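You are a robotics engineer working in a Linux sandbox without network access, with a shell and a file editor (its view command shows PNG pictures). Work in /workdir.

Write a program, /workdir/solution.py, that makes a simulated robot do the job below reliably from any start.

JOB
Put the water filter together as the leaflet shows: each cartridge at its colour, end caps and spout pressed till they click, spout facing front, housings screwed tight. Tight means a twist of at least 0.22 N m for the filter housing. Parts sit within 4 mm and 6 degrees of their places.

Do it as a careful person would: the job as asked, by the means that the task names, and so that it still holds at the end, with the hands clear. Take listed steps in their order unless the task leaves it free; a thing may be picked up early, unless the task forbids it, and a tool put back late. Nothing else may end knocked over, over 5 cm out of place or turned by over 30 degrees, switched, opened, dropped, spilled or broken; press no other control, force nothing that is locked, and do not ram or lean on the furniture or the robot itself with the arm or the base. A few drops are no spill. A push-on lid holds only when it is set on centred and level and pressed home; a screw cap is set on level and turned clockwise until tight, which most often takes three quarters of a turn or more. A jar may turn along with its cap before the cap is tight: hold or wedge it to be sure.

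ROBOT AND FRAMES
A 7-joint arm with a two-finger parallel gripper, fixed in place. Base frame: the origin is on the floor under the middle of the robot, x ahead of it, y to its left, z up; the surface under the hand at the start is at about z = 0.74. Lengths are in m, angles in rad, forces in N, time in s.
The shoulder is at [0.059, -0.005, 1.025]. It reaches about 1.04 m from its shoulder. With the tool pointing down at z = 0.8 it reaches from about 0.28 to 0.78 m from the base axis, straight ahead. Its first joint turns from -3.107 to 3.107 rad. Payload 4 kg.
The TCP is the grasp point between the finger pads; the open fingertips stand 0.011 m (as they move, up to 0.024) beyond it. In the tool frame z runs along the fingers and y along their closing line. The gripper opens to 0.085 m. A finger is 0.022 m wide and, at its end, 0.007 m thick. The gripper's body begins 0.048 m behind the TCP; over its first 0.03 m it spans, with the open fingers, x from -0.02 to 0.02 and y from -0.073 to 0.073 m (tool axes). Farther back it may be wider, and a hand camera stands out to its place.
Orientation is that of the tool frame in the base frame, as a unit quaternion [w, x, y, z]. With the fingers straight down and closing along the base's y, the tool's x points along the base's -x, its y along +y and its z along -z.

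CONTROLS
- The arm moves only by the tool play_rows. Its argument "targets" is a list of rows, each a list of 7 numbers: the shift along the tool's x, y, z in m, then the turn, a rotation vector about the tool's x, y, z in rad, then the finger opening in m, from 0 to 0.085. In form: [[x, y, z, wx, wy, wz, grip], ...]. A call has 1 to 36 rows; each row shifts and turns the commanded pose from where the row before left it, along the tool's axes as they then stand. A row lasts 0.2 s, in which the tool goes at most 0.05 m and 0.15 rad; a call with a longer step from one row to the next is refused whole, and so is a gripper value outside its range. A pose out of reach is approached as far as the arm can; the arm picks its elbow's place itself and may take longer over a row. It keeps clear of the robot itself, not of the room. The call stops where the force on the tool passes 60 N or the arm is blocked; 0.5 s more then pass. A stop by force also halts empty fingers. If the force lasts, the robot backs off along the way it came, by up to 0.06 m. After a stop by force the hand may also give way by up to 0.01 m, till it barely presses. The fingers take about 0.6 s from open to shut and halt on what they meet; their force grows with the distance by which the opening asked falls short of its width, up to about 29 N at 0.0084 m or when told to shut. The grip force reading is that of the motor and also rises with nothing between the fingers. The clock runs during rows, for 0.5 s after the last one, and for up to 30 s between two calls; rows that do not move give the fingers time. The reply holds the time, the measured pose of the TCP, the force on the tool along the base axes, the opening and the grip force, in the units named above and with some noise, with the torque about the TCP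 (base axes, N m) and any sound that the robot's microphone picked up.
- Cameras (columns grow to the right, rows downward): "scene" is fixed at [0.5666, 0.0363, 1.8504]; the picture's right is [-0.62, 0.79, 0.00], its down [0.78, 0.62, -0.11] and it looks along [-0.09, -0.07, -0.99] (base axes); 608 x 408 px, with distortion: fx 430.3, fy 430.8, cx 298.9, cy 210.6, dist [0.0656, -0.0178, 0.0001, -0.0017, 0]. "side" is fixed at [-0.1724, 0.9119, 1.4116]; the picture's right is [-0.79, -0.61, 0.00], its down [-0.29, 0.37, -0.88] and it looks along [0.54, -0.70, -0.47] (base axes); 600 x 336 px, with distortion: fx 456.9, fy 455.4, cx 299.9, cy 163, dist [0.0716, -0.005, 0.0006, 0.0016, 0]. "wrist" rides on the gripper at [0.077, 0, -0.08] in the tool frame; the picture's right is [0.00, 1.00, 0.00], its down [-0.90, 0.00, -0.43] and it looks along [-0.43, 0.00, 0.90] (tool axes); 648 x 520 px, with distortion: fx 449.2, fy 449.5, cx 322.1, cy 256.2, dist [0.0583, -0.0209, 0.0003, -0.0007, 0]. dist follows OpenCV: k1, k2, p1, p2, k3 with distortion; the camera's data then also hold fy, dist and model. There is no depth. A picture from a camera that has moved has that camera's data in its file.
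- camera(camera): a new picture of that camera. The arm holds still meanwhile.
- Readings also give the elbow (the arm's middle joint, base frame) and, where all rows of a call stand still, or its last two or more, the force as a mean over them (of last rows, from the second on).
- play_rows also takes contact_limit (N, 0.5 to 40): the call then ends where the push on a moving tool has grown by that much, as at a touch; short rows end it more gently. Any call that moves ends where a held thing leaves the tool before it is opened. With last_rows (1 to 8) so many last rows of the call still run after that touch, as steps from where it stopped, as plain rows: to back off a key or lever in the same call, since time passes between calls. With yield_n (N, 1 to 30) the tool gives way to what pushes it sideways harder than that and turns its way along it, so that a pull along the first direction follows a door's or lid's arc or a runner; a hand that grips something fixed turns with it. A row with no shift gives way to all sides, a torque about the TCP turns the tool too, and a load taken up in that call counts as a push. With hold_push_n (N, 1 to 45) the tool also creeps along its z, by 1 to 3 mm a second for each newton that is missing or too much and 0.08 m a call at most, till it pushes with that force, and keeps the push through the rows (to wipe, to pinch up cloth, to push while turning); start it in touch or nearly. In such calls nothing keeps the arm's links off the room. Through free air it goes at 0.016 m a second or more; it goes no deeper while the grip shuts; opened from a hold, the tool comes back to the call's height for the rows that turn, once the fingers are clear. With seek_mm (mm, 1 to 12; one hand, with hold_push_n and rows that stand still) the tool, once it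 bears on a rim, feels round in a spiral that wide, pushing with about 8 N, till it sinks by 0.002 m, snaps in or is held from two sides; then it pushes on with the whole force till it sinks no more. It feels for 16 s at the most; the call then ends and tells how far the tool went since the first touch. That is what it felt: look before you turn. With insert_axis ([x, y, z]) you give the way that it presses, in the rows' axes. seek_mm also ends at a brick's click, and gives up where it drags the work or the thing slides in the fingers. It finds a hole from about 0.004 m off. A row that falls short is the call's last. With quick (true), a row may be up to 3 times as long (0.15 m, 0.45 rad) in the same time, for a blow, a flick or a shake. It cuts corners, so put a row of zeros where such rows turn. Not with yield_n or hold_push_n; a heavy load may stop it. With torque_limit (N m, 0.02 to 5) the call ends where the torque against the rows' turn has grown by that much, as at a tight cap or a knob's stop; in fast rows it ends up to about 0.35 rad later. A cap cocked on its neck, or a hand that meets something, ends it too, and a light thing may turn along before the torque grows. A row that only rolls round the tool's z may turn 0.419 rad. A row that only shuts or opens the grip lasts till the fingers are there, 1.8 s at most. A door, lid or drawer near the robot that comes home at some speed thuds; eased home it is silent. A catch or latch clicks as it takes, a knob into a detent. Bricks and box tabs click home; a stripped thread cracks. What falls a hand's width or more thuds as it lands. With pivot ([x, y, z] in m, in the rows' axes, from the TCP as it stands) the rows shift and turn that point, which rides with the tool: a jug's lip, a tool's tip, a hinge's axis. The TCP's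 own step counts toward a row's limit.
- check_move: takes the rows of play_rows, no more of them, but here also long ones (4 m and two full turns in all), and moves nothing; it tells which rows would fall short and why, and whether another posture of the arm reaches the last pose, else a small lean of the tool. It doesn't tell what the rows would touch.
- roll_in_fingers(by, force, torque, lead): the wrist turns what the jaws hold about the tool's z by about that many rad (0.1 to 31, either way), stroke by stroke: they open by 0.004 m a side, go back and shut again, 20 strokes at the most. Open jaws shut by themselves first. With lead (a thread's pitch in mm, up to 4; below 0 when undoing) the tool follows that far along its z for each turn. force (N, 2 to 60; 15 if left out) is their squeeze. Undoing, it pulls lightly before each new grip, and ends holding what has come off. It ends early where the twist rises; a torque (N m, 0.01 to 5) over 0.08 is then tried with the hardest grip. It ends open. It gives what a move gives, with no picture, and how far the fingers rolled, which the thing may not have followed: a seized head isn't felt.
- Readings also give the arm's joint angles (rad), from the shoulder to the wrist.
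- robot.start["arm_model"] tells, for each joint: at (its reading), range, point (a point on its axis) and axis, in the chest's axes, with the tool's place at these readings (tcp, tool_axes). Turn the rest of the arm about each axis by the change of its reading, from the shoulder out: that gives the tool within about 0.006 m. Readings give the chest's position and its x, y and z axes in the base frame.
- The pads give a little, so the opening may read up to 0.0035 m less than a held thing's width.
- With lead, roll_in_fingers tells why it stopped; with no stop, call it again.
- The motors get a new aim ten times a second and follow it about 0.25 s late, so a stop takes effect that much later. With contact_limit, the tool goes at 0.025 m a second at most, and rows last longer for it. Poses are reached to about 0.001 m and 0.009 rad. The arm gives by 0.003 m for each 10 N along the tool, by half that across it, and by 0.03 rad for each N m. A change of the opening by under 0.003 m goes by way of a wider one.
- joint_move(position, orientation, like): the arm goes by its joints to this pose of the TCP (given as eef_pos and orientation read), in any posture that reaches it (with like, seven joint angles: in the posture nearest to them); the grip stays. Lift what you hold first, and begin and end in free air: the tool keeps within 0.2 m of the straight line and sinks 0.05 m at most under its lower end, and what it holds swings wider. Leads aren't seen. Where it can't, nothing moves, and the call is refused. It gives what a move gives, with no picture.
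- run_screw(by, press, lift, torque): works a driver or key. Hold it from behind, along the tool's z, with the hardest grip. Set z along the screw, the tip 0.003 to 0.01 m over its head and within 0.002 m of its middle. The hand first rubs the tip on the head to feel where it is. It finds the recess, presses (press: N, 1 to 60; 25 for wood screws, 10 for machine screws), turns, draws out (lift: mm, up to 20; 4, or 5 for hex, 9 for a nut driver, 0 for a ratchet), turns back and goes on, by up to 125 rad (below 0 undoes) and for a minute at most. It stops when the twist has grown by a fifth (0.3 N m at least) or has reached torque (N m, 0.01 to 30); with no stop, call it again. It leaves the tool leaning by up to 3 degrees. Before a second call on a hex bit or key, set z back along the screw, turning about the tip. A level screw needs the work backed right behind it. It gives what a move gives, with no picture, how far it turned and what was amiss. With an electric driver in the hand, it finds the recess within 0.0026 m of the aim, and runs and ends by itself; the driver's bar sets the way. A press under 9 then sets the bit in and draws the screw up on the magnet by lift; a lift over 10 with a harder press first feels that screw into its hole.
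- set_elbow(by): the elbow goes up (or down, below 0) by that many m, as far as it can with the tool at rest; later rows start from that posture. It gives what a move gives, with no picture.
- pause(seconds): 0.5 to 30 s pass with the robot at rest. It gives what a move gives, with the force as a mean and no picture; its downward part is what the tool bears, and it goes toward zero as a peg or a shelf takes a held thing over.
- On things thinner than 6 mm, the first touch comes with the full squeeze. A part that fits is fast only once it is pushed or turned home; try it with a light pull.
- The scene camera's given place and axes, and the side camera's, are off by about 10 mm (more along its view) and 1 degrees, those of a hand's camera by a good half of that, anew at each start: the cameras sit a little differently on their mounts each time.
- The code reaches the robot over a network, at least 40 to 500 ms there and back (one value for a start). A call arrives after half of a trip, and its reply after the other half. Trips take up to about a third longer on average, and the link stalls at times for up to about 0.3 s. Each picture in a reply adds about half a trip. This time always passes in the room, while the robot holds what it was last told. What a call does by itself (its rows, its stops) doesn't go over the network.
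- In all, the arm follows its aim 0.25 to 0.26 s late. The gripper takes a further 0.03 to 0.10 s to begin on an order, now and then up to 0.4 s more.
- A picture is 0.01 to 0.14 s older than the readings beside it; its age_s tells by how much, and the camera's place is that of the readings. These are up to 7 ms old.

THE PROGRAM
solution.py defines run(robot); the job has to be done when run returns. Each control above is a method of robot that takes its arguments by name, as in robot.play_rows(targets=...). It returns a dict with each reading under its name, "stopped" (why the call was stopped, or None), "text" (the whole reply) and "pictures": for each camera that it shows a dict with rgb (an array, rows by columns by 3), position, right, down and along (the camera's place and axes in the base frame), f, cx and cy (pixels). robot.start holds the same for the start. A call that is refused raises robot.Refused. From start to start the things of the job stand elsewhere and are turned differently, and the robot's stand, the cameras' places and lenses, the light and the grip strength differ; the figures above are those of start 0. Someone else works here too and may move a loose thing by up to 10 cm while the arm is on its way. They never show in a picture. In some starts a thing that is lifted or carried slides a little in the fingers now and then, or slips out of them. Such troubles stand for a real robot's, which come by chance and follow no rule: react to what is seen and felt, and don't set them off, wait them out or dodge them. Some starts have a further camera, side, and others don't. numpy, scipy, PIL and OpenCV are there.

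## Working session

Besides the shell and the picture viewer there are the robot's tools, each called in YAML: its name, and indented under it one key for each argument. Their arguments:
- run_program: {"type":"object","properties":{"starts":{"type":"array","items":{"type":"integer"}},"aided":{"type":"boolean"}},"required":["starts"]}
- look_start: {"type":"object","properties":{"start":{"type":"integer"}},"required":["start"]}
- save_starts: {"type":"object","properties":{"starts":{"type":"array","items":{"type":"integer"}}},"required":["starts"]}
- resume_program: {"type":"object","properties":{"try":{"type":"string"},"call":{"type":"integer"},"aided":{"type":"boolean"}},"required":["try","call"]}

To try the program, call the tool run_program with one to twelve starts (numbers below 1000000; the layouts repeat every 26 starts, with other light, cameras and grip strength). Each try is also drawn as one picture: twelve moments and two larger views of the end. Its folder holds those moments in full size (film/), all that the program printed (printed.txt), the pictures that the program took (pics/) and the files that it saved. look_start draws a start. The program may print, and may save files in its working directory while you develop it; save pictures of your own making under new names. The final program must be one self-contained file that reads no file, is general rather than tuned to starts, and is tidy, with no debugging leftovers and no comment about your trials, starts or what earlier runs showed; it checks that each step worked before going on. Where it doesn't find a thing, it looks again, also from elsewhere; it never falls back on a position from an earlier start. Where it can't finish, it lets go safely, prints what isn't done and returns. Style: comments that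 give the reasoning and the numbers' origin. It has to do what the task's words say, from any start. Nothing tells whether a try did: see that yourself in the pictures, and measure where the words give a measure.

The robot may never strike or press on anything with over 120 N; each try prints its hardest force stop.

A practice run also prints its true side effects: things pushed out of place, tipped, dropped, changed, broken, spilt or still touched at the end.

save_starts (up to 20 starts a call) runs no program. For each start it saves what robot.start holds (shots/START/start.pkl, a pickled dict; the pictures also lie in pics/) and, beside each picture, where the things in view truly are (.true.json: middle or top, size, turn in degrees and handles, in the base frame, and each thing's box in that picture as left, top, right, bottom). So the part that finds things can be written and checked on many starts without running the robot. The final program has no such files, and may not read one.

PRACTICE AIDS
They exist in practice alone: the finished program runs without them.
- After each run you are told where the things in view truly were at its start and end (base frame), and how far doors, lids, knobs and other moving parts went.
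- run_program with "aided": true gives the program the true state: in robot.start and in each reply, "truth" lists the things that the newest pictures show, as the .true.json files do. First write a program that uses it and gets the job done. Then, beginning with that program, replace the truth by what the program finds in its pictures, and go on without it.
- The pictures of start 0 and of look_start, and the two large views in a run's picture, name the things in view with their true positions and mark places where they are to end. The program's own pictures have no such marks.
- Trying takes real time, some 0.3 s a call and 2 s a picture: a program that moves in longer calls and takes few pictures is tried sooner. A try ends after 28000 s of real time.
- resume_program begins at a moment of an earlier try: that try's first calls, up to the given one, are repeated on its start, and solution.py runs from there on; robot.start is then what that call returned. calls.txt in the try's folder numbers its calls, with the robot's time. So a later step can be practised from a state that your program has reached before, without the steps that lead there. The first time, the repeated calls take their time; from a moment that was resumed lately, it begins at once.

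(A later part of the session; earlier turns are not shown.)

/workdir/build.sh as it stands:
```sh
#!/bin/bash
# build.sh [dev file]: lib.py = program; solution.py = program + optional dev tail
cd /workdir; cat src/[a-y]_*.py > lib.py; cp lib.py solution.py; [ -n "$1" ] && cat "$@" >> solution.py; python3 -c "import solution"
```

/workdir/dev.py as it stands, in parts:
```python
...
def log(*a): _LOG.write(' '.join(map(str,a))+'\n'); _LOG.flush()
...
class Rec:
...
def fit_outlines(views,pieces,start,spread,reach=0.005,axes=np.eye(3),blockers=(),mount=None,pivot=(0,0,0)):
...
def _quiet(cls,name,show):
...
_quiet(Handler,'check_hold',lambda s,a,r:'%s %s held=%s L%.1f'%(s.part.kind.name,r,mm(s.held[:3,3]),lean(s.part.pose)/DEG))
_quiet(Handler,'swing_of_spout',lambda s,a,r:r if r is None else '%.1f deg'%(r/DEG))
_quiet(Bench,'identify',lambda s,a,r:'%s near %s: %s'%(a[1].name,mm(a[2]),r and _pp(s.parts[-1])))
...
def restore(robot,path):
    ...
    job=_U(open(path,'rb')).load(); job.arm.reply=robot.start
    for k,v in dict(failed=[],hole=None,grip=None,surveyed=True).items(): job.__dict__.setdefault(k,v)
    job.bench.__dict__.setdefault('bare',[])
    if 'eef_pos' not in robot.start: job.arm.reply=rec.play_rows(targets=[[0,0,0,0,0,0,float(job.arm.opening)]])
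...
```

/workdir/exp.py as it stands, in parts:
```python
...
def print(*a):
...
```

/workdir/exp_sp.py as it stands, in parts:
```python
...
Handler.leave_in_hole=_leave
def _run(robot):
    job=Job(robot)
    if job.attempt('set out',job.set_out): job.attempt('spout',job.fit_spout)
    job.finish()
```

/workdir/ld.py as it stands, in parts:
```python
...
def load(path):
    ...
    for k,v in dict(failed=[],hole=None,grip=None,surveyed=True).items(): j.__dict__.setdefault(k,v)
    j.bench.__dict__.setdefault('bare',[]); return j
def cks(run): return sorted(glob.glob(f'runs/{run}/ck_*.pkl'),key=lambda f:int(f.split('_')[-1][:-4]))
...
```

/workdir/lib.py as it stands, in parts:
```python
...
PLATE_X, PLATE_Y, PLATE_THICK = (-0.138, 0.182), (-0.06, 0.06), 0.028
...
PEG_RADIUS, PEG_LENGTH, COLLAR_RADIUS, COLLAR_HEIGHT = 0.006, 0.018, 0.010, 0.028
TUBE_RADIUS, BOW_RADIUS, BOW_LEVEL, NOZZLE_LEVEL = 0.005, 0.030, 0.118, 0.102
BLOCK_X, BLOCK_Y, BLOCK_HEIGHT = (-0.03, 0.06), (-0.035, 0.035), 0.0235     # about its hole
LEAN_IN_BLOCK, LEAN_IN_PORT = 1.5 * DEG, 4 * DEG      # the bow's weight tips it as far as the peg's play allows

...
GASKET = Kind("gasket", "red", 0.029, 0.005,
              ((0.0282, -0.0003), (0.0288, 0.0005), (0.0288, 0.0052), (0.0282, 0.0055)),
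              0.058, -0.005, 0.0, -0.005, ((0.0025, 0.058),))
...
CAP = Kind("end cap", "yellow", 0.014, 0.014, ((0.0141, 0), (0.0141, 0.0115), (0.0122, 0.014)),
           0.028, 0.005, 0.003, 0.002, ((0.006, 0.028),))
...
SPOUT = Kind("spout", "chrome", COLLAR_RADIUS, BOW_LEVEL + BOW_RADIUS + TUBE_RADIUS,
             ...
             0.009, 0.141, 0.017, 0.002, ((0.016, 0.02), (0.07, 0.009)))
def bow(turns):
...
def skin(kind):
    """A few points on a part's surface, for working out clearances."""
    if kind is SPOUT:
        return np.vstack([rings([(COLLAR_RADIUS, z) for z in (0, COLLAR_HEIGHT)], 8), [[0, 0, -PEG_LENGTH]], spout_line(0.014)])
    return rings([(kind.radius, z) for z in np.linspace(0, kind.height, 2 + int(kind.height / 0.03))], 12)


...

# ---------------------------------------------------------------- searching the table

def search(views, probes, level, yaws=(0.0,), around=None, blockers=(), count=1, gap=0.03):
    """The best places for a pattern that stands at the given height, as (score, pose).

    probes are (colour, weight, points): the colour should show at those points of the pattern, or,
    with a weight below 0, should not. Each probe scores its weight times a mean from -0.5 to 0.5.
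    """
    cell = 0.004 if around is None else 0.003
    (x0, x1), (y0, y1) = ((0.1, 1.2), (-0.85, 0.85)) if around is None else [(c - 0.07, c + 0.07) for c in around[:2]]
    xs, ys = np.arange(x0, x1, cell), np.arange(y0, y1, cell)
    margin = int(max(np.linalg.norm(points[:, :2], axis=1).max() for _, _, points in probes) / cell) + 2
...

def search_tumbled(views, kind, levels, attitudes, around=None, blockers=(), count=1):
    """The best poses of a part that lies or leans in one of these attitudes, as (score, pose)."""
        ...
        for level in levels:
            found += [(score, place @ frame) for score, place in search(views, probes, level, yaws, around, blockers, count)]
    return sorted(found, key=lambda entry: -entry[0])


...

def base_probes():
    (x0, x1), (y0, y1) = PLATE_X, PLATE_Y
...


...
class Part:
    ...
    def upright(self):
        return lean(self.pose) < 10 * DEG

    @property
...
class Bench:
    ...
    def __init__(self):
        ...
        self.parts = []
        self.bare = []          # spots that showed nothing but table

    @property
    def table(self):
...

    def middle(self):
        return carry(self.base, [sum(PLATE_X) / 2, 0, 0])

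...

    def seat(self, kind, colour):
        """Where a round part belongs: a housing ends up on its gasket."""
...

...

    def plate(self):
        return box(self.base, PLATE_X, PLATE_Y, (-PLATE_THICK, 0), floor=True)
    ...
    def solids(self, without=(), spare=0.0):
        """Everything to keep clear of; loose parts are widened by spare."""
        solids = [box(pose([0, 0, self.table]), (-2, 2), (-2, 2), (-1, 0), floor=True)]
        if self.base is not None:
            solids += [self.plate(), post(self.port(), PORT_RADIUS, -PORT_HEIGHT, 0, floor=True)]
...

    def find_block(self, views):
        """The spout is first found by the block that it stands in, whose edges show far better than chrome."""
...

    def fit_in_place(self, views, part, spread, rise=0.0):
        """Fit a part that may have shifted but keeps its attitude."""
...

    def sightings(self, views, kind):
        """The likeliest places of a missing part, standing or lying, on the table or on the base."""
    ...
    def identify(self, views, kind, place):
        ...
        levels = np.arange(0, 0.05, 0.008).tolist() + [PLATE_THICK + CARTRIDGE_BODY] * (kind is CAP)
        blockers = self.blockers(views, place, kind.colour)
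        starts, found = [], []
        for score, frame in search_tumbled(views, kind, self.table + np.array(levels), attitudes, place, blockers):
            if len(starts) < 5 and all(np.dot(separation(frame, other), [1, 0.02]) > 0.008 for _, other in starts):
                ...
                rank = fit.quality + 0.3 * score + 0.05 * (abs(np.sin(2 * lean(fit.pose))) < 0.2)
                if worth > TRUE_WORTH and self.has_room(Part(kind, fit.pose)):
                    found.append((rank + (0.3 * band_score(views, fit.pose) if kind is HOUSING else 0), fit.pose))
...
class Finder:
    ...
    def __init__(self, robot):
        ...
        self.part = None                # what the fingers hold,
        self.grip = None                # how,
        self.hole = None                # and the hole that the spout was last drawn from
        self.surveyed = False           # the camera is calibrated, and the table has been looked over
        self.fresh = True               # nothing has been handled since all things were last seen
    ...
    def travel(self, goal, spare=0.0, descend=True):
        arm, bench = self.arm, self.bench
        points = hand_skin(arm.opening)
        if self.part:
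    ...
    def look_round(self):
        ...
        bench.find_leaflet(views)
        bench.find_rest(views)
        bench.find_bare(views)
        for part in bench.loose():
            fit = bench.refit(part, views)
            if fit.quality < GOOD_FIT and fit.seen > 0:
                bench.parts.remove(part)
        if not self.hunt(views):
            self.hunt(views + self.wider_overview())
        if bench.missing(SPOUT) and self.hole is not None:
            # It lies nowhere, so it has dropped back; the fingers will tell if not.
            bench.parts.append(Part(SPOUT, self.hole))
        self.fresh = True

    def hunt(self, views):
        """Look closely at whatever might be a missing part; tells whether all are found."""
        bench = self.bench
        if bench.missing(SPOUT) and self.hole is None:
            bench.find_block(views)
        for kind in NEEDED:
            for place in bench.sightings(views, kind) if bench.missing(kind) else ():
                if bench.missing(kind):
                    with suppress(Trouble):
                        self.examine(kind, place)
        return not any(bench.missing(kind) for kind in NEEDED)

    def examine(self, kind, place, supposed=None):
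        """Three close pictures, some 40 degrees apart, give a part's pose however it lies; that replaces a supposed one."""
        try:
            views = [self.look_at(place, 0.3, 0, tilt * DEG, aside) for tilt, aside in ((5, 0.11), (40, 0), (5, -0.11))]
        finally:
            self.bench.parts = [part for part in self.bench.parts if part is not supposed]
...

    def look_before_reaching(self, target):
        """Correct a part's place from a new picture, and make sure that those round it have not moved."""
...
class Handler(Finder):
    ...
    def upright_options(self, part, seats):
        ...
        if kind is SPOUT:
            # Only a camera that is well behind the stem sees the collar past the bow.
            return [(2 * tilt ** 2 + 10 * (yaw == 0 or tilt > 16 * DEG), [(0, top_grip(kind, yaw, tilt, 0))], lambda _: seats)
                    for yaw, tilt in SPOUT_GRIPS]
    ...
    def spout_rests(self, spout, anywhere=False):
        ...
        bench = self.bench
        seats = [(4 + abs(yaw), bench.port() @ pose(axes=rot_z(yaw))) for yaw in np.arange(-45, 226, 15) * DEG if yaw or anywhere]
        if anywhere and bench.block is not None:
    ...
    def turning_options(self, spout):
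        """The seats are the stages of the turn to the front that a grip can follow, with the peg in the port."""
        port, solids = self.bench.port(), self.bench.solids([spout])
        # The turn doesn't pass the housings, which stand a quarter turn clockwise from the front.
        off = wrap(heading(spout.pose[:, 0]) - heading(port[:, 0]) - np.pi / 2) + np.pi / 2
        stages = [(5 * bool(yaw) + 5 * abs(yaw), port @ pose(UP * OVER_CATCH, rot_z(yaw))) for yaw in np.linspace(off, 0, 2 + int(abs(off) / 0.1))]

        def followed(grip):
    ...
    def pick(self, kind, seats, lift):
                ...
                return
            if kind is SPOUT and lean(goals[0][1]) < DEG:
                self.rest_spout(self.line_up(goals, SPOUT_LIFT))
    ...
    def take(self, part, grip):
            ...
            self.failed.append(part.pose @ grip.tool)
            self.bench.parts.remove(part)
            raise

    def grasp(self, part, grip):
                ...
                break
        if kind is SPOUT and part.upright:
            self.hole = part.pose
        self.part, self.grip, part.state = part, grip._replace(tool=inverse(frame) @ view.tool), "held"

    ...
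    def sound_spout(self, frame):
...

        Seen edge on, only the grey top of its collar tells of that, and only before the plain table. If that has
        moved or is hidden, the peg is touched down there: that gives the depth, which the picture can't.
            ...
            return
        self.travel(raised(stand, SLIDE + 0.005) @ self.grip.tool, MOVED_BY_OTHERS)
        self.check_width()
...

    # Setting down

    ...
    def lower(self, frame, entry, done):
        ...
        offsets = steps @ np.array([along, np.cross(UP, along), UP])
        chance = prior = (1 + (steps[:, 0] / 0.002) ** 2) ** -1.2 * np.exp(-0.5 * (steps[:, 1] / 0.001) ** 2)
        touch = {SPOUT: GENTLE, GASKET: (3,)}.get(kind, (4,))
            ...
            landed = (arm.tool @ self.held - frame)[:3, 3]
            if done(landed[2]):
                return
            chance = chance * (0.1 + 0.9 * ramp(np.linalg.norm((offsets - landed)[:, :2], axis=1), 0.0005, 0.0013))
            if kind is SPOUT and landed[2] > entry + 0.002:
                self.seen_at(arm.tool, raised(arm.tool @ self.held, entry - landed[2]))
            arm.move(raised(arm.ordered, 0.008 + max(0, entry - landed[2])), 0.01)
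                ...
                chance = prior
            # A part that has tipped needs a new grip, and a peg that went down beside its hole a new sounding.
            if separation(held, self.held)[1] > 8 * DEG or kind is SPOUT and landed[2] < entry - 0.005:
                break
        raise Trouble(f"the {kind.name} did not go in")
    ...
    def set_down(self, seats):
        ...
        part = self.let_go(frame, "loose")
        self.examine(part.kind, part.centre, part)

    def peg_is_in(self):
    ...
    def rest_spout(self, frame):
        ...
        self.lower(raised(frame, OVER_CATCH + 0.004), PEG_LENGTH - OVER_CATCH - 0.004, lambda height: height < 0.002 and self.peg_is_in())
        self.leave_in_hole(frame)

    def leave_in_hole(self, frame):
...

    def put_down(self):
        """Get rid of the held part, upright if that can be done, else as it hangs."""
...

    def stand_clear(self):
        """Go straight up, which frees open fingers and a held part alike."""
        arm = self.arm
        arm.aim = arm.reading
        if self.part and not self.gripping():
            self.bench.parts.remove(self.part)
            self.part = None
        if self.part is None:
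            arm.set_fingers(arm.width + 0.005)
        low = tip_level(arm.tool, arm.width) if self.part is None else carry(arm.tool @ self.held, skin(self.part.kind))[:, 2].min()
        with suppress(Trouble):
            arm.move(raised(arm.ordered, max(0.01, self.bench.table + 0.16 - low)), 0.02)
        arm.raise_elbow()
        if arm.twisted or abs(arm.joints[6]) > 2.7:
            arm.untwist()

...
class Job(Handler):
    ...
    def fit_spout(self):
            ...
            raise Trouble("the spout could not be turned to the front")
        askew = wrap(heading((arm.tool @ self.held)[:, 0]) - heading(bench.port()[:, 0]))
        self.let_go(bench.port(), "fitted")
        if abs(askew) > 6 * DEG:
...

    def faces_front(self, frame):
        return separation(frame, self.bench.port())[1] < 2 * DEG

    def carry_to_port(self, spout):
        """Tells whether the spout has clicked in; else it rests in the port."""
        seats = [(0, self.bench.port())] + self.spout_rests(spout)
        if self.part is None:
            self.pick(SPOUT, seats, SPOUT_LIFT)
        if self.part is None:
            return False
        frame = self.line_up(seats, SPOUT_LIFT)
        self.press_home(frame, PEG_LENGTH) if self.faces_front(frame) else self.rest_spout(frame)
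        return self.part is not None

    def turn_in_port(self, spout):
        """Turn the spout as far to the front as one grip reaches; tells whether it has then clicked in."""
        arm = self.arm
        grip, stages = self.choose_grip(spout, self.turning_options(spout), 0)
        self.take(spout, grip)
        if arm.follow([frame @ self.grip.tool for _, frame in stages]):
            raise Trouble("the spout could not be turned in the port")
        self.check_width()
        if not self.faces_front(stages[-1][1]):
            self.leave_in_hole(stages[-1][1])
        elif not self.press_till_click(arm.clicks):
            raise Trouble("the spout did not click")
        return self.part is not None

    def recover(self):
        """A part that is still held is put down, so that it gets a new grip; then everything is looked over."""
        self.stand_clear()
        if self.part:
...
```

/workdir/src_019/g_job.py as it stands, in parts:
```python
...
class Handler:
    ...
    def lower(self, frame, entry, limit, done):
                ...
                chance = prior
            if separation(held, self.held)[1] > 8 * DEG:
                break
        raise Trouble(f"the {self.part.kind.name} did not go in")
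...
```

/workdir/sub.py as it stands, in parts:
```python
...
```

```bash
cd /workdir && python3 - <<'EOF'
from sub import *
sub(H,'''            # Only a camera that is well behind the stem sees the collar past the bow.
            return [(2 * tilt ** 2 + 10 * (yaw == 0 or tilt > 16 * DEG),''','''            # Only a camera that is behind the stem sees the collar past the bow.
            return [(2 * tilt ** 2 + 10 * (yaw == 0 or tilt > 32 * DEG),''')
sub(F,'''    def seat(self, kind, colour):''','''    def spout_seat(self, yaw=0.0):
        """The spout in the port, turned from the front. At the end of the arm's reach it leans inwards, within the peg's play."""
        port = self.port() @ pose(axes=rot_z(yaw))
        out = (port[:3, 3] - SHOULDER) * [1, 1, 0]
        tip = 3 * DEG * ramp(np.linalg.norm(out), 0.65, 0.69) * unit(np.cross(out, UP))
        return turned(port, -UP * PEG_LENGTH / 2, port[:3, :3].T @ tip)

    def off_front(self, frame):
        return wrap(heading(frame[:, 0]) - heading(self.port()[:, 0]))

    def seat(self, kind, colour):''')
sub(H,"bench.port() @ pose(axes=rot_z(yaw))) for yaw in np.arange(-45","bench.spout_seat(yaw)) for yaw in np.arange(-45")
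sub(H,'''        port, solids = self.bench.port(), self.bench.solids([spout])
        # The turn doesn't pass the housings, which stand a quarter turn clockwise from the front.
        off = wrap(heading(spout.pose[:, 0]) - heading(port[:, 0]) - np.pi / 2) + np.pi / 2
        stages = [(5 * bool(yaw) + 5 * abs(yaw), port @ pose(UP * OVER_CATCH, rot_z(yaw))) for yaw in np.linspace(off, 0, 2 + int(abs(off) / 0.1))]
''','''        bench, solids = self.bench, self.bench.solids([spout])
        # The turn doesn't pass the housings, which stand a quarter turn clockwise from the front.
        off = wrap(bench.off_front(spout.pose) - np.pi / 2) + np.pi / 2
        stages = [(5 * bool(yaw) + 5 * abs(yaw), raised(bench.spout_seat(yaw), OVER_CATCH)) for yaw in np.linspace(off, 0, 2 + int(abs(off) / 0.1))]
''')
sub(I,"        askew = wrap(heading((arm.tool @ self.held)[:, 0]) - heading(bench.port()[:, 0]))\n","        askew = bench.off_front(arm.tool @ self.held)\n")
sub(I,"        return separation(frame, self.bench.port())[1] < 2 * DEG\n","        return abs(self.bench.off_front(frame)) < 2 * DEG\n")
sub(I,"seats = [(0, self.bench.port())] + self.spout_rests(spout)","seats = [(0, self.bench.spout_seat())] + self.spout_rests(spout)")
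sub(H,"if kind is SPOUT and lean(goals[0][1]) < DEG:","if kind is SPOUT and lean(goals[0][1]) < 10 * DEG:")
between(H,"        Seen edge on, only the grey top","        arm, bench = self.arm, self.bench\n        solids, stands",'''        Seen edge on, only the grey top of its collar tells of that, and only before the plain table. The peg is
        first touched down there: that gives the depth, which the picture can't.
        """
''')
between(H,"        self.travel(raised(stand, SLIDE + 0.005)","    # Setting down",'''        self.travel(raised(stand, SLIDE) @ self.grip.tool, MOVED_BY_OTHERS)
        self.check_width()
        if arm.feel(raised(stand, -0.015) @ self.grip.tool, *GENTLE):
            self.check_width()
            hanging = arm.tool @ self.held
            self.seen_at(arm.tool, raised(hanging, bench.table + PEG_LENGTH - hanging[2, 3]))
        arm.move(raised(arm.ordered, 0.01), 0.01)
        view = self.look()
        seen = self.swung_spout(view)
        self.seen_at(view.tool, raised(seen, self.part.pose[2, 3] - seen[2, 3]))

    def swung_spout(self, view):
        """The spout's pose, swung about its grip on the bow to where its collar shows, if that does."""
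        start, spot = self.part.pose, grip_spot(SPOUT)
        fits = [fit_outlines([view], [COLLAR_TOP], turned(start, spot, [0, angle * DEG, 0]), [0, 0, 0, 0.015, 0.03, 0], 0.003,
                             start[:3, :3], pivot=spot) for angle in np.r_[0, -12:12.1:1.5]]
        # Its far half is all that shows, so a true fit scores about 0.5, and others up to 0.3.
        fit = max(fits, key=lambda fit: fit.quality + 0.1 * (fit is fits[0]))
        return fit.pose if fit.quality > 0.33 and self.grip.tool[2, 3] > BOW_LEVEL else start

''')
between(H,"        chance = prior = (1 +","            if done(landed[2]):",'''        chance = prior = (1 + (steps[:, 0] / 0.002) ** 2) ** -1.2 * np.exp(-0.5 * (steps[:, 1] / 0.0012) ** 2)
        touch, drift = {SPOUT: GENTLE, GASKET: (3,)}.get(kind, (4,)), np.zeros(3)
        for _ in range(25 if kind is SPOUT else 12):
            offset = offsets[ndimage.gaussian_filter(chance.reshape(-1, 25), 2).argmax()] - drift
            for height in (entry + 0.004, -0.004, -0.004, -0.004):
                touched = arm.feel(pose(offset + UP * height) @ frame @ self.grip.tool, *touch)
                landed = (arm.tool @ self.held - frame)[:3, 3]
                # Between the rim and the floor, a touch is only the wall brushing by.
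                if (touched or height < 0) and not 0.002 < landed[2] < entry - 0.0025:
                    break
            self.check_width()
''')
sub(H,'''            chance = chance * (0.1''','''            # The joints' friction leaves the tool off its aim in much the same way each time.
            drift = (drift + (landed - offset) * [1, 1, 0]) / 2
            chance = chance * (0.1''')
sub('/workdir/dev.py',"_quiet(Handler,'swing_of_spout',lambda s,a,r:r if r is None else '%.1f deg'%(r/DEG))","_quiet(Handler,'swung_spout',lambda s,a,r:np.round(rotvec((inverse(s.part.pose)@r)[:3,:3])/DEG,1))")
EOF
./build.sh; cat > t22.py <<'EOF'
from ld import *
import time
def scan(views,hole,mode):
    out=[]
    for yaw in np.arange(0,360,5)*DEG:
        f=pose(hole[:3,3],rot_z(yaw)@rot([0,4*DEG,0]))
        back=bow(np.arange(30,151,15)*DEG)+[0,0,.002]; side=np.array([0,.011,0])
        sc=0
        for v in views:
            m=v.clear(); px=lambda p:v.project(carry(f,p))[None]
            g=lambda p:(sample(m,px(p))*(sample(v.colour(mode),px(p))-.5)).mean()
            sc+=g(back)-g(np.vstack([back+side,back-side]))
        out.append((sc/len(views),yaw))
    return out
ims=[]
for d in ('023_start5','023_start15','023_start18','023_start9'):
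    R=Run(d+'/'); f=sorted(glob.glob(f'runs/{d}/hole_*.pkl'))[0]; hole,ov,cl,T=pickle.load(open(f,'rb'))
    print(d,'believed %.0f'%(heading(hole[:,0])/DEG%360),[((t['yaw']+270)%360,t['tilt']) for t in T])
    for name,ns in (('ov',ov),('close',cl)):
        V=[R.view(n) for n in ns]
        for mode in ('chrome','grey'):
            o=scan(V,hole,mode); b=max(o); o2=max(x for x in o if abs(wrap(x[1]-b[1]))>.5); print('  ',name,mode,'%.2f @%.0f second %.2f'%(b[0],b[1]/DEG,o2[0]))
        for col in ('chrome','any'):
            P=[Piece(col,spout_line(.002),(.1,1),tube=TUBE_RADIUS)]
            fs=[fit_outlines(V,P,pose(hole[:3,3],rot_z(y)@rot([0,4*DEG,0])),[0,0,0,.01,.02,.1],.004,rot_z(y)) for y in np.arange(0,360,10)*DEG]
            b=max(fs,key=lambda f:f.quality); s=max(f.quality for f in fs if abs(wrap(heading(f.pose[:,0])-heading(b.pose[:,0])))>.5)
            print('  ',name,'fit',col,'%.2f @%.1f L%.1f second %.2f'%(b.quality,heading(b.pose[:,0])/DEG%360,lean(b.pose)/DEG,s))
    ims+=[R.view(n).rgb[...,::-1].astype(np.uint8) for n in cl]
cv2.imwrite('v/a.png',mont(ims,6,.45))
EOF
python3 t22.py
```

```text
023_start5 believed 90 [(92.0, 5)]
   ov chrome 0.00 @355 second 0.00
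   ov grey 0.00 @355 second 0.00
   ov fit chrome 0.00 @0.0 L4.0 second 0.00
   ov fit any 0.16 @340.3 L4.1 second 0.00
   close chrome 0.80 @95 second 0.14
   close grey 0.75 @95 second 0.13
   close fit chrome 0.24 @90.1 L6.3 second 0.13
   close fit any 0.42 @89.8 L6.1 second 0.29
023_start15 believed 312 [(313.0, 5)]
   ov chrome 0.38 @315 second 0.12
   ov grey 0.35 @315 second 0.08
   ov fit chrome 0.36 @312.4 L3.2 second 0.30
   ov fit any 0.50 @104.9 L4.0 second 0.45
   close chrome 0.63 @315 second 0.20
   close grey 0.40 @310 second 0.12
   close fit chrome 0.22 @311.7 L4.9 second 0.15
   close fit any 0.52 @312.9 L5.2 second 0.38
023_start18 believed 265 [(265.0, 5)]
   ov chrome 0.06 @320 second 0.06
   ov grey 0.07 @350 second 0.05
   ov fit chrome 0.56 @140.0 L3.9 second 0.48
   ov fit any 0.64 @50.6 L3.8 second 0.53
   close chrome 0.66 @270 second 0.15
   close grey 0.48 @265 second 0.16
   close fit chrome 0.27 @264.6 L5.0 second 0.13
   close fit any 0.36 @258.7 L5.6 second 0.33
023_start9 believed 257 [(256.0, 5)]
   ov chrome 0.37 @255 second 0.20
   ov grey 0.33 @255 second 0.13
   ov fit chrome 0.37 @258.0 L2.2 second 0.27
   ov fit any 0.53 @258.1 L3.0 second 0.51
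   close chrome 0.69 @255 second 0.24
   close grey 0.53 @255 second 0.18
   close fit chrome 0.23 @252.1 L4.9 second 0.17
   close fit any 0.43 @252.0 L5.5 second 0.31
```

View /workdir/v/a.png

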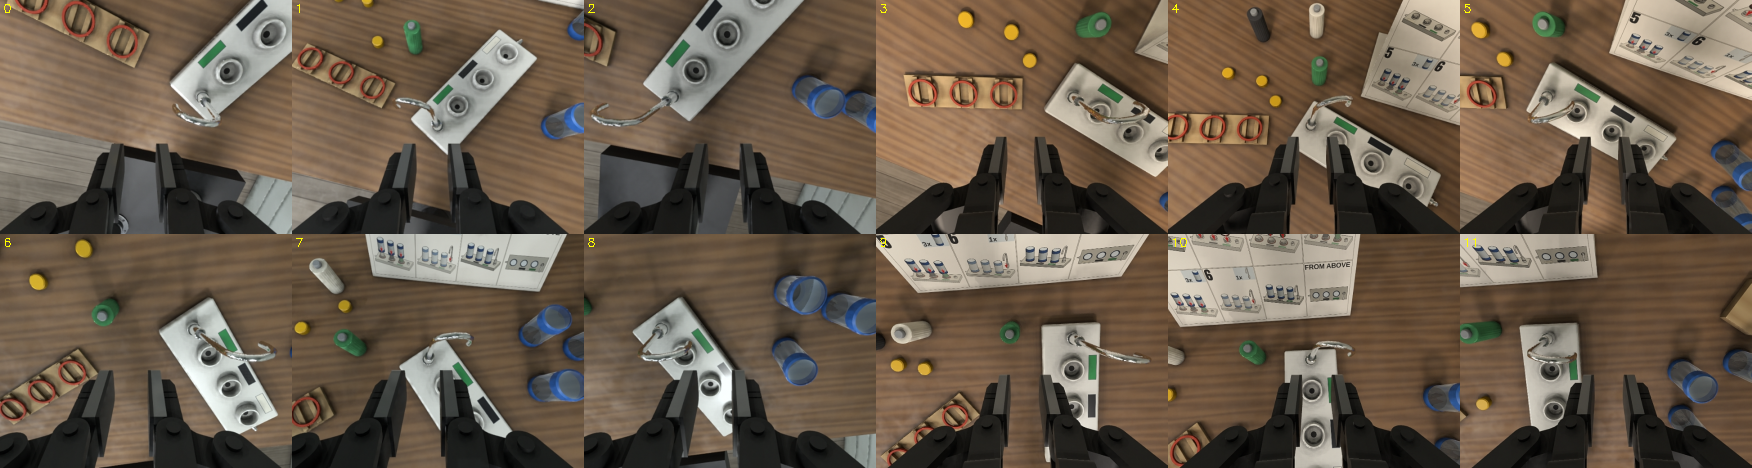

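```bash
cd /workdir && python3 - <<'EOF'
from sub import *
sub(B,"1.5 * DEG, 4 * DEG ","1.5 * DEG, 5 * DEG ")
# search window
sub(C,'''def search(views, probes, level, yaws=(0.0,), around=None, blockers=(), count=1, gap=0.03):
    """The best places for a pattern that stands at the given height, as (score, pose).
''','''def search(views, probes, level, yaws=(0.0,), area=WHOLE_TABLE, blockers=(), count=1, gap=0.03):
    """The best places for a pattern that stands at the given height, as (score, pose).
''')
sub(C,'''    cell = 0.004 if around is None else 0.003
    (x0, x1), (y0, y1) = ((0.1, 1.2), (-0.85, 0.85)) if around is None else [(c - 0.07, c + 0.07) for c in around[:2]]
''','''    (x0, x1), (y0, y1) = area
    cell = 0.004 if x1 - x0 > 0.3 else 0.003
''')
sub(C,'''# ---------------------------------------------------------------- searching the table

''','''# ---------------------------------------------------------------- searching the table

WHOLE_TABLE = (0.1, 1.2), (-0.85, 0.85)


def square(place, half):
    return [(c - half, c + half) for c in place[:2]]


''')
sub(C,"def search_tumbled(views, kind, levels, attitudes, around=None, blockers=(), count=1):","def search_tumbled(views, kind, levels, attitudes, area, blockers, count=1):")
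sub(C,"search(views, probes, level, yaws, around, blockers, count)]","search(views, probes, level, yaws, area, blockers, count)]")
sub(C,'''def base_probes():''','''def bow_score(views, frame):
    """How well chrome shows along a standing spout's bow, and not beside it."""
    back, side = bow(np.arange(30, 151, 15) * DEG) + UP * 0.002, np.array([0, 0.011, 0])
    score = 0
    for view in views:
        for weight, points in ((1, back), (-1, np.vstack([back + side, back - side]))):
            score += weight * sample(view.colour("chrome"), view.project(carry(frame, points))[None]).mean()
    return score / len(views)


def base_probes():''')
sub(F,"        return lean(self.pose) < 10 * DEG\n","        # A cap is too short to show its lean well.\n        return lean(self.pose) < (20 if self.kind is CAP else 10) * DEG\n")
sub(F,"        self.bare = []          # spots that showed nothing but table\n","        self.bare = []          # spots that showed nothing but table\n        self.lost = {}          # for each kind, where one was last before it went missing\n")
sub(F,'''    def middle(self):''','''    def forget(self, part):
        self.parts.remove(part)
        self.lost[part.kind] = part.centre

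    def middle(self):''')
between(F,"    def find_block(self, views):","    def fit_in_place(",'''    def find_block(self, views, with_spout=True):
        """The spout is first found by the block that it stands in, whose edges show far better than chrome."""
        probes = block_probes() + [(colour, weight, points + UP * BLOCK_HEIGHT) for colour, weight, points in spout_probes()]
        found = search(views, probes, self.table, np.arange(0, 360, 4) * DEG, blockers=self.covers(), count=3, gap=0.1)
        fits = [(score, self.fit_block(views, rough, 0.008)) for score, rough in found]
        score, fit = max(fits, key=lambda entry: entry[0] + 2 * entry[1].quality)
        if score > 0.8 and fit.quality > GOOD_FIT:
            self.block = fit.pose
            self.parts += [Part(SPOUT, self.resting(self.block))] * with_spout

    def holes(self):
        return [self.port()] + ([] if self.block is None else [raised(self.block, BLOCK_HEIGHT)])

    def find_in_hole(self, views, hole):
        """Add the spout if close pictures show it standing in this hole: it then scores 0.6 or more, else under 0.3."""
        score, frame = max(((bow_score(views, frame), frame) for yaw in np.arange(0, 360, 3) * DEG
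                            for frame in [self.resting(hole @ pose(axes=rot_z(yaw)))]), key=lambda entry: entry[0])
        if score > 0.42:
            self.parts.append(Part(SPOUT, frame))

''')
between(F,"    def sightings(self, views, kind):","        if kind is SPOUT:\n            attitudes",'''    def sightings(self, views, kind, nearby):
        """The likeliest places of a missing part, standing or lying, on the table or on the base."""
        attitudes = [(90, 90), (90, 270)] if kind is SPOUT else [(0,), (55 if kind is GASKET else 90,)]
        area = square(self.lost[kind], 0.3) if nearby and kind in self.lost else WHOLE_TABLE
        blockers = self.covers()[1:] + self.bodies(p for p in self.parts if p.kind.colour == kind.colour or kind.colour in ("white", "black", "chrome"))
        blockers += self.plate_edges() * (kind is SPOUT)
        places = []
        for score, frame in search_tumbled(views, kind, self.table + np.array([0, PLATE_THICK / 2, PLATE_THICK]), attitudes, area, blockers, 3):
            part = Part(kind, frame)
            if score > 0.25 and self.has_room(part) and all(np.linalg.norm(part.centre - place) > 0.06 for place in places):
                places.append(part.centre)
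        # Chrome on white and white on white hardly show from afar, so the spot where a part was lost gets a look in any case.
        return places[:3] + ([np.r_[self.lost[kind][:2], self.table + 0.02]] if nearby and kind in self.lost else [])

    def plate_edges(self):
        """They look like thin streaks of chrome."""
        corners = np.array([(PLATE_X[i], PLATE_Y[j]) for i, j in ((0, 0), (1, 0), (1, 1), (0, 1))])
        return [carry(self.base, [[*a, z], [*b, z], [*b, z]]) for a, b in zip(corners, np.roll(corners, 1, 0)) for z in (-0.001, 0.001 - PLATE_THICK)]

    def identify(self, views, kind, place):
        """Add the part that close pictures show near this place, whichever way it lies; tells whether there is one."""
''')
sub(F,"search_tumbled(views, kind, self.table + np.array(levels), attitudes, place, blockers):","search_tumbled(views, kind, self.table + np.array(levels), attitudes, area, blockers + self.plate_edges() * (kind is SPOUT)):")
sub(F,"        blockers = self.blockers(views, place, kind.colour)\n        starts","        area, blockers = square(place, 0.11 if kind is SPOUT else 0.07), self.blockers(views, place, kind.colour)\n        floors, starts")
sub(F,"floors, starts, found = [], []","floors, starts, found = [solid for solid in self.solids() if solid.floor][:2], [], []")
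sub(F,'''                if worth > TRUE_WORTH and self.has_room(Part(kind, fit.pose)):''','''                sunk = -min(solid.distance(carry(fit.pose, skin(kind))).min() for solid in floors)
                if worth > TRUE_WORTH and sunk < 0.005 and self.has_room(Part(kind, fit.pose)):''')
sub(F,"floors, starts, found = [solid for solid in self.solids() if solid.floor][:2], [], []","floors, starts, found = [self.top(), self.plate()], [], []")
sub(F,"        solids = [box(pose([0, 0, self.table]), (-2, 2), (-2, 2), (-1, 0), floor=True)]\n","        solids = [self.top()]\n")
sub(F,"    def plate(self):","""    def top(self):
        return box(pose([0, 0, self.table]), (-2, 2), (-2, 2), (-1, 0), floor=True)

    def plate(self):""")
# Finder
sub(G,"        self.grip = None                # how,\n        self.hole = None                # and the hole that the spout was last drawn from\n","        self.grip = None                # and how\n")
between(G,"        bench.find_rest(views)\n        bench.find_bare(views)","    def look_before_reaching",'''        bench.find_rest(views)
        bench.find_bare(views)
        for part in bench.loose():
            fit = bench.refit(part, views)
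            if fit.quality < GOOD_FIT and fit.seen > 0:
                bench.forget(part)
        if bench.missing(SPOUT):
            bench.find_block(views, with_spout=False)
            for hole in sorted(bench.holes(), key=lambda hole: np.linalg.norm(hole[:3, 3] - bench.lost.get(SPOUT, 0))):
                if bench.missing(SPOUT):
                    bench.find_in_hole(self.close_views(carry(hole, UP * 0.1)), hole)
        if not self.hunt(views, True):
            self.hunt(views + self.wider_overview(), False)
        self.fresh = True

    def hunt(self, views, nearby):
        """Look closely at whatever might be a missing part; tells whether all are found."""
        bench = self.bench
        for kind in NEEDED:
            for place in bench.sightings(views, kind, nearby) if bench.missing(kind) else ():
                if bench.missing(kind):
                    with suppress(Trouble):
                        bench.identify(self.close_views(place), kind, place)
        return not any(bench.missing(kind) for kind in NEEDED)

    def close_views(self, place):
        """Three close pictures, some 40 degrees apart, give a part's pose however it lies."""
        return [self.look_at(place, 0.3, 0, tilt * DEG, aside) for tilt, aside in ((5, 0.11), (40, 0), (5, -0.11))]

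''')
sub(G,"                    bench.parts.remove(part)\n                    raise Trouble(f\"the {part.kind.name} is not where","                    bench.forget(part)\n                    raise Trouble(f\"the {part.kind.name} is not where")
sub(H,"            self.bench.parts.remove(part)\n            raise\n","            self.bench.forget(part)\n            raise\n")
sub(H,"        if kind is SPOUT and part.upright:\n            self.hole = part.pose\n","")
sub(H,'''        self.examine(part.kind, part.centre, part)
''','''        try:
            views = self.close_views(part.centre)
        finally:
            self.bench.forget(part)
        if not self.bench.identify(views, part.kind, part.centre):
            raise Trouble(f"the {part.kind.name} has not stayed where it was set down")
''')
between(H,"        self.leave_in_hole(frame)\n","    def put_down",'''        self.let_go(self.bench.resting(frame), "loose")

''')
sub(I,"            self.leave_in_hole(stages[-1][1])\n","            self.let_go(self.bench.resting(stages[-1][1]), \"loose\")\n")
sub(I,"        bench.parts.remove(part)\n        raise Trouble(f\"the {part.kind.name} does not sit","        bench.forget(part)\n        raise Trouble(f\"the {part.kind.name} does not sit")
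sub(H,'''            if kind is SPOUT and landed[2] > entry + 0.002:
''','''            if kind is SPOUT and landed[2] < entry - 0.005:
                break           # it has gone down beside its hole, and needs a new sounding
            if kind is SPOUT and landed[2] > entry + 0.002:
''')
sub(H,'''            # A part that has tipped needs a new grip, and a peg that went down beside its hole a new sounding.
            if separation(held, self.held)[1] > 8 * DEG or kind is SPOUT and landed[2] < entry - 0.005:
                break''','''            if separation(held, self.held)[1] > 8 * DEG:
                break           # it has tipped, and needs a new grip''')
between(H,"    def stand_clear(self):","        low = tip_level",'''    def stand_clear(self):
        """Go straight up, which frees open fingers and a held part alike. A part that holds against a light pull is left."""
        arm, part = self.arm, self.part
        arm.aim = arm.reading
        if part:
            part.pose = arm.tool @ self.held
            fast = self.gripping() and arm.feel(raised(arm.ordered, 0.02), 5) and self.gripping()
            if fast and self.bench.in_port(part):
                self.let_go(part.pose, "fitted")
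            elif fast or not self.gripping():
                self.bench.forget(part)
                self.part = None
        if self.part is None:
            arm.set_fingers(arm.width + 0.005)
''')
between(I,"        arm, bench = self.arm, self.bench\n        for _ in range(4):","    def faces_front",'''        bench = self.bench
        for _ in range(5):
            spout = next((part for part in bench.parts if part.kind is SPOUT), None)
            if spout is None:
                raise Trouble("no spout was found")
            if spout.state == "fitted":
                if abs(bench.off_front(spout.pose)) > 6 * DEG:
                    raise Trouble(f"the spout has clicked in {bench.off_front(spout.pose) / DEG:.0f} degrees off the front")
                return
            self.turn_in_port(spout) if spout.state == "loose" and bench.in_port(spout) else self.carry_to_port(spout)
        raise Trouble("the spout could not be turned to the front")

''')
between(I,"    def carry_to_port(self, spout):","    def recover(",'''    def carry_to_port(self, spout):
        """Bring the spout to the port, and press it home if it faces front there."""
        seats = [(0, self.bench.spout_seat())] + self.spout_rests(spout)
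        if self.part is None:
            self.pick(SPOUT, seats, SPOUT_LIFT)
        if self.part:
            frame = self.line_up(seats, SPOUT_LIFT)
            if not self.faces_front(frame):
                return self.rest_spout(frame)
            self.press_home(frame, PEG_LENGTH)
            self.let_go(self.arm.tool @ self.held, "fitted")

    def turn_in_port(self, spout):
        """Turn the spout as far as one grip reaches, and press it home if it then faces front."""
        arm = self.arm
        grip, stages = self.choose_grip(spout, self.turning_options(spout), 0)
        self.take(spout, grip)
        if arm.follow([frame @ self.grip.tool for _, frame in stages]):
            raise Trouble("the spout could not be turned in the port")
        self.check_width()
        if not self.faces_front(stages[-1][1]):
            self.let_go(self.bench.resting(stages[-1][1]), "loose")
        elif self.press_till_click(arm.clicks):
            self.let_go(arm.tool @ self.held, "fitted")
        else:
            raise Trouble("the spout did not click")

''')
sub('/workdir/dev.py',"dict(failed=[],hole=None,grip=None,surveyed=True)","dict(failed=[],grip=None,surveyed=True)")
sub('/workdir/dev.py',"    job.bench.__dict__.setdefault('bare',[])","    job.bench.__dict__.setdefault('bare',[]); job.bench.__dict__.setdefault('lost',{})")
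sub('/workdir/ld.py',"j.bench.__dict__.setdefault('bare',[]);","j.bench.__dict__.setdefault('bare',[]); j.bench.__dict__.setdefault('lost',{});")
open('exp_drop.py','w').write('''# drop injection: the fingers open for a moment at a random row early in the carry, once a step
import random
_INJ=dict(rows=None,done=set(),step=None,rng=None); DROP_P=dict(gasket=.5,cartridge=.6,cap=.6,housing=.5,spout=1)
_get=Rec.__getattr__
def _inj(s,name):
    f=_get(s,name)
    if name!='play_rows': return f
    def _f(**k):
        rows=k['targets']
        if _INJ['rows'] is None or len(k)>1 or rows[0][6]!=0: return f(**k)
        if _INJ['rows']>=len(rows): _INJ['rows']-=len(rows); return f(**k)
        n=_INJ['rows']; _INJ['rows']=None; rows=[list(r) for r in rows[:n+2]]
        for r in rows[n:]: r[6]=min(.085,_INJ['w']+.008)
        f(targets=rows); o=f(targets=[[0]*7]); o['stopped']='INJECTED drop'; return o
    return _f
Rec.__getattr__=_inj
_pick=Handler.pick
def _pk(self,kind,seats,lift):
    _pick(self,kind,seats,lift)
    if _INJ['rng'] is None: _INJ['rng']=random.Random(int(self.bench.base[0,3]*1000)//10+SEED)
    if _INJ['step'] not in _INJ['done'] and self.part:
        _INJ['done'].add(_INJ['step'])
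        if _INJ['rng'].random()<DROP_P[kind.name.split()[-1]]: _INJ['rows']=_INJ['rng'].randint(1,20); _INJ['w']=self.arm.width
Handler.pick=_pk
_att0=Job.attempt
def _att1(self,name,step,*a):
    _INJ['step']=name; _INJ['rows']=None; return _att0(self,name,step,*a)
Job.attempt=_att1
_pr0=print
def print(*a):
    if 'INJECTED' in a[0]: log('>>>',*a)
    else: _pr0(*a)
SEED=0
''')
open('exp_sp.py','w').write('''def _run(robot):
    job=Job(robot)
    if job.attempt('set out',job.set_out): job.attempt('spout',job.fit_spout)
    job.finish()
''')
EOF
grep -n "self.hole\|examine\|around" src/*.py | grep -v "def overview_pose\|bearing"; ./build.sh dev.py exp.py exp_drop.py exp_sp.py
```

```text
src/d_room.py:110:        local = pose(axes=rot_z(-around)) @ pose(-SHOULDER) @ tool
src/d_room.py:112:        return np.array([around, yaw]), pose(local[:3, 3], rot_z(-yaw) @ local[:3, :3])
src/d_room.py:117:        around, yaw = angles_a + s * (angles_b - angles_a)
src/d_room.py:118:        poses.append(pose(SHOULDER, rot_z(around)) @ pose(local[:3, 3], rot_z(yaw) @ local[:3, :3]))
src/d_room.py:155:    return camera_pose(np.r_[SHOULDER[:2], TABLE] + rot_z(around) @ [out, 0, 0], 0.59, 0, 25 * DEG)
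src/f_bench.py:231:        around = rings([(0.02, 0), (0.06, 0), (0.1, 0)], 12)
src/f_bench.py:237:            pixels = [view.project(spot + around)[None] for view in views]
src/g_find.py:62:            self.travel(within_reach(overview_pose(around * DEG, out)))
```

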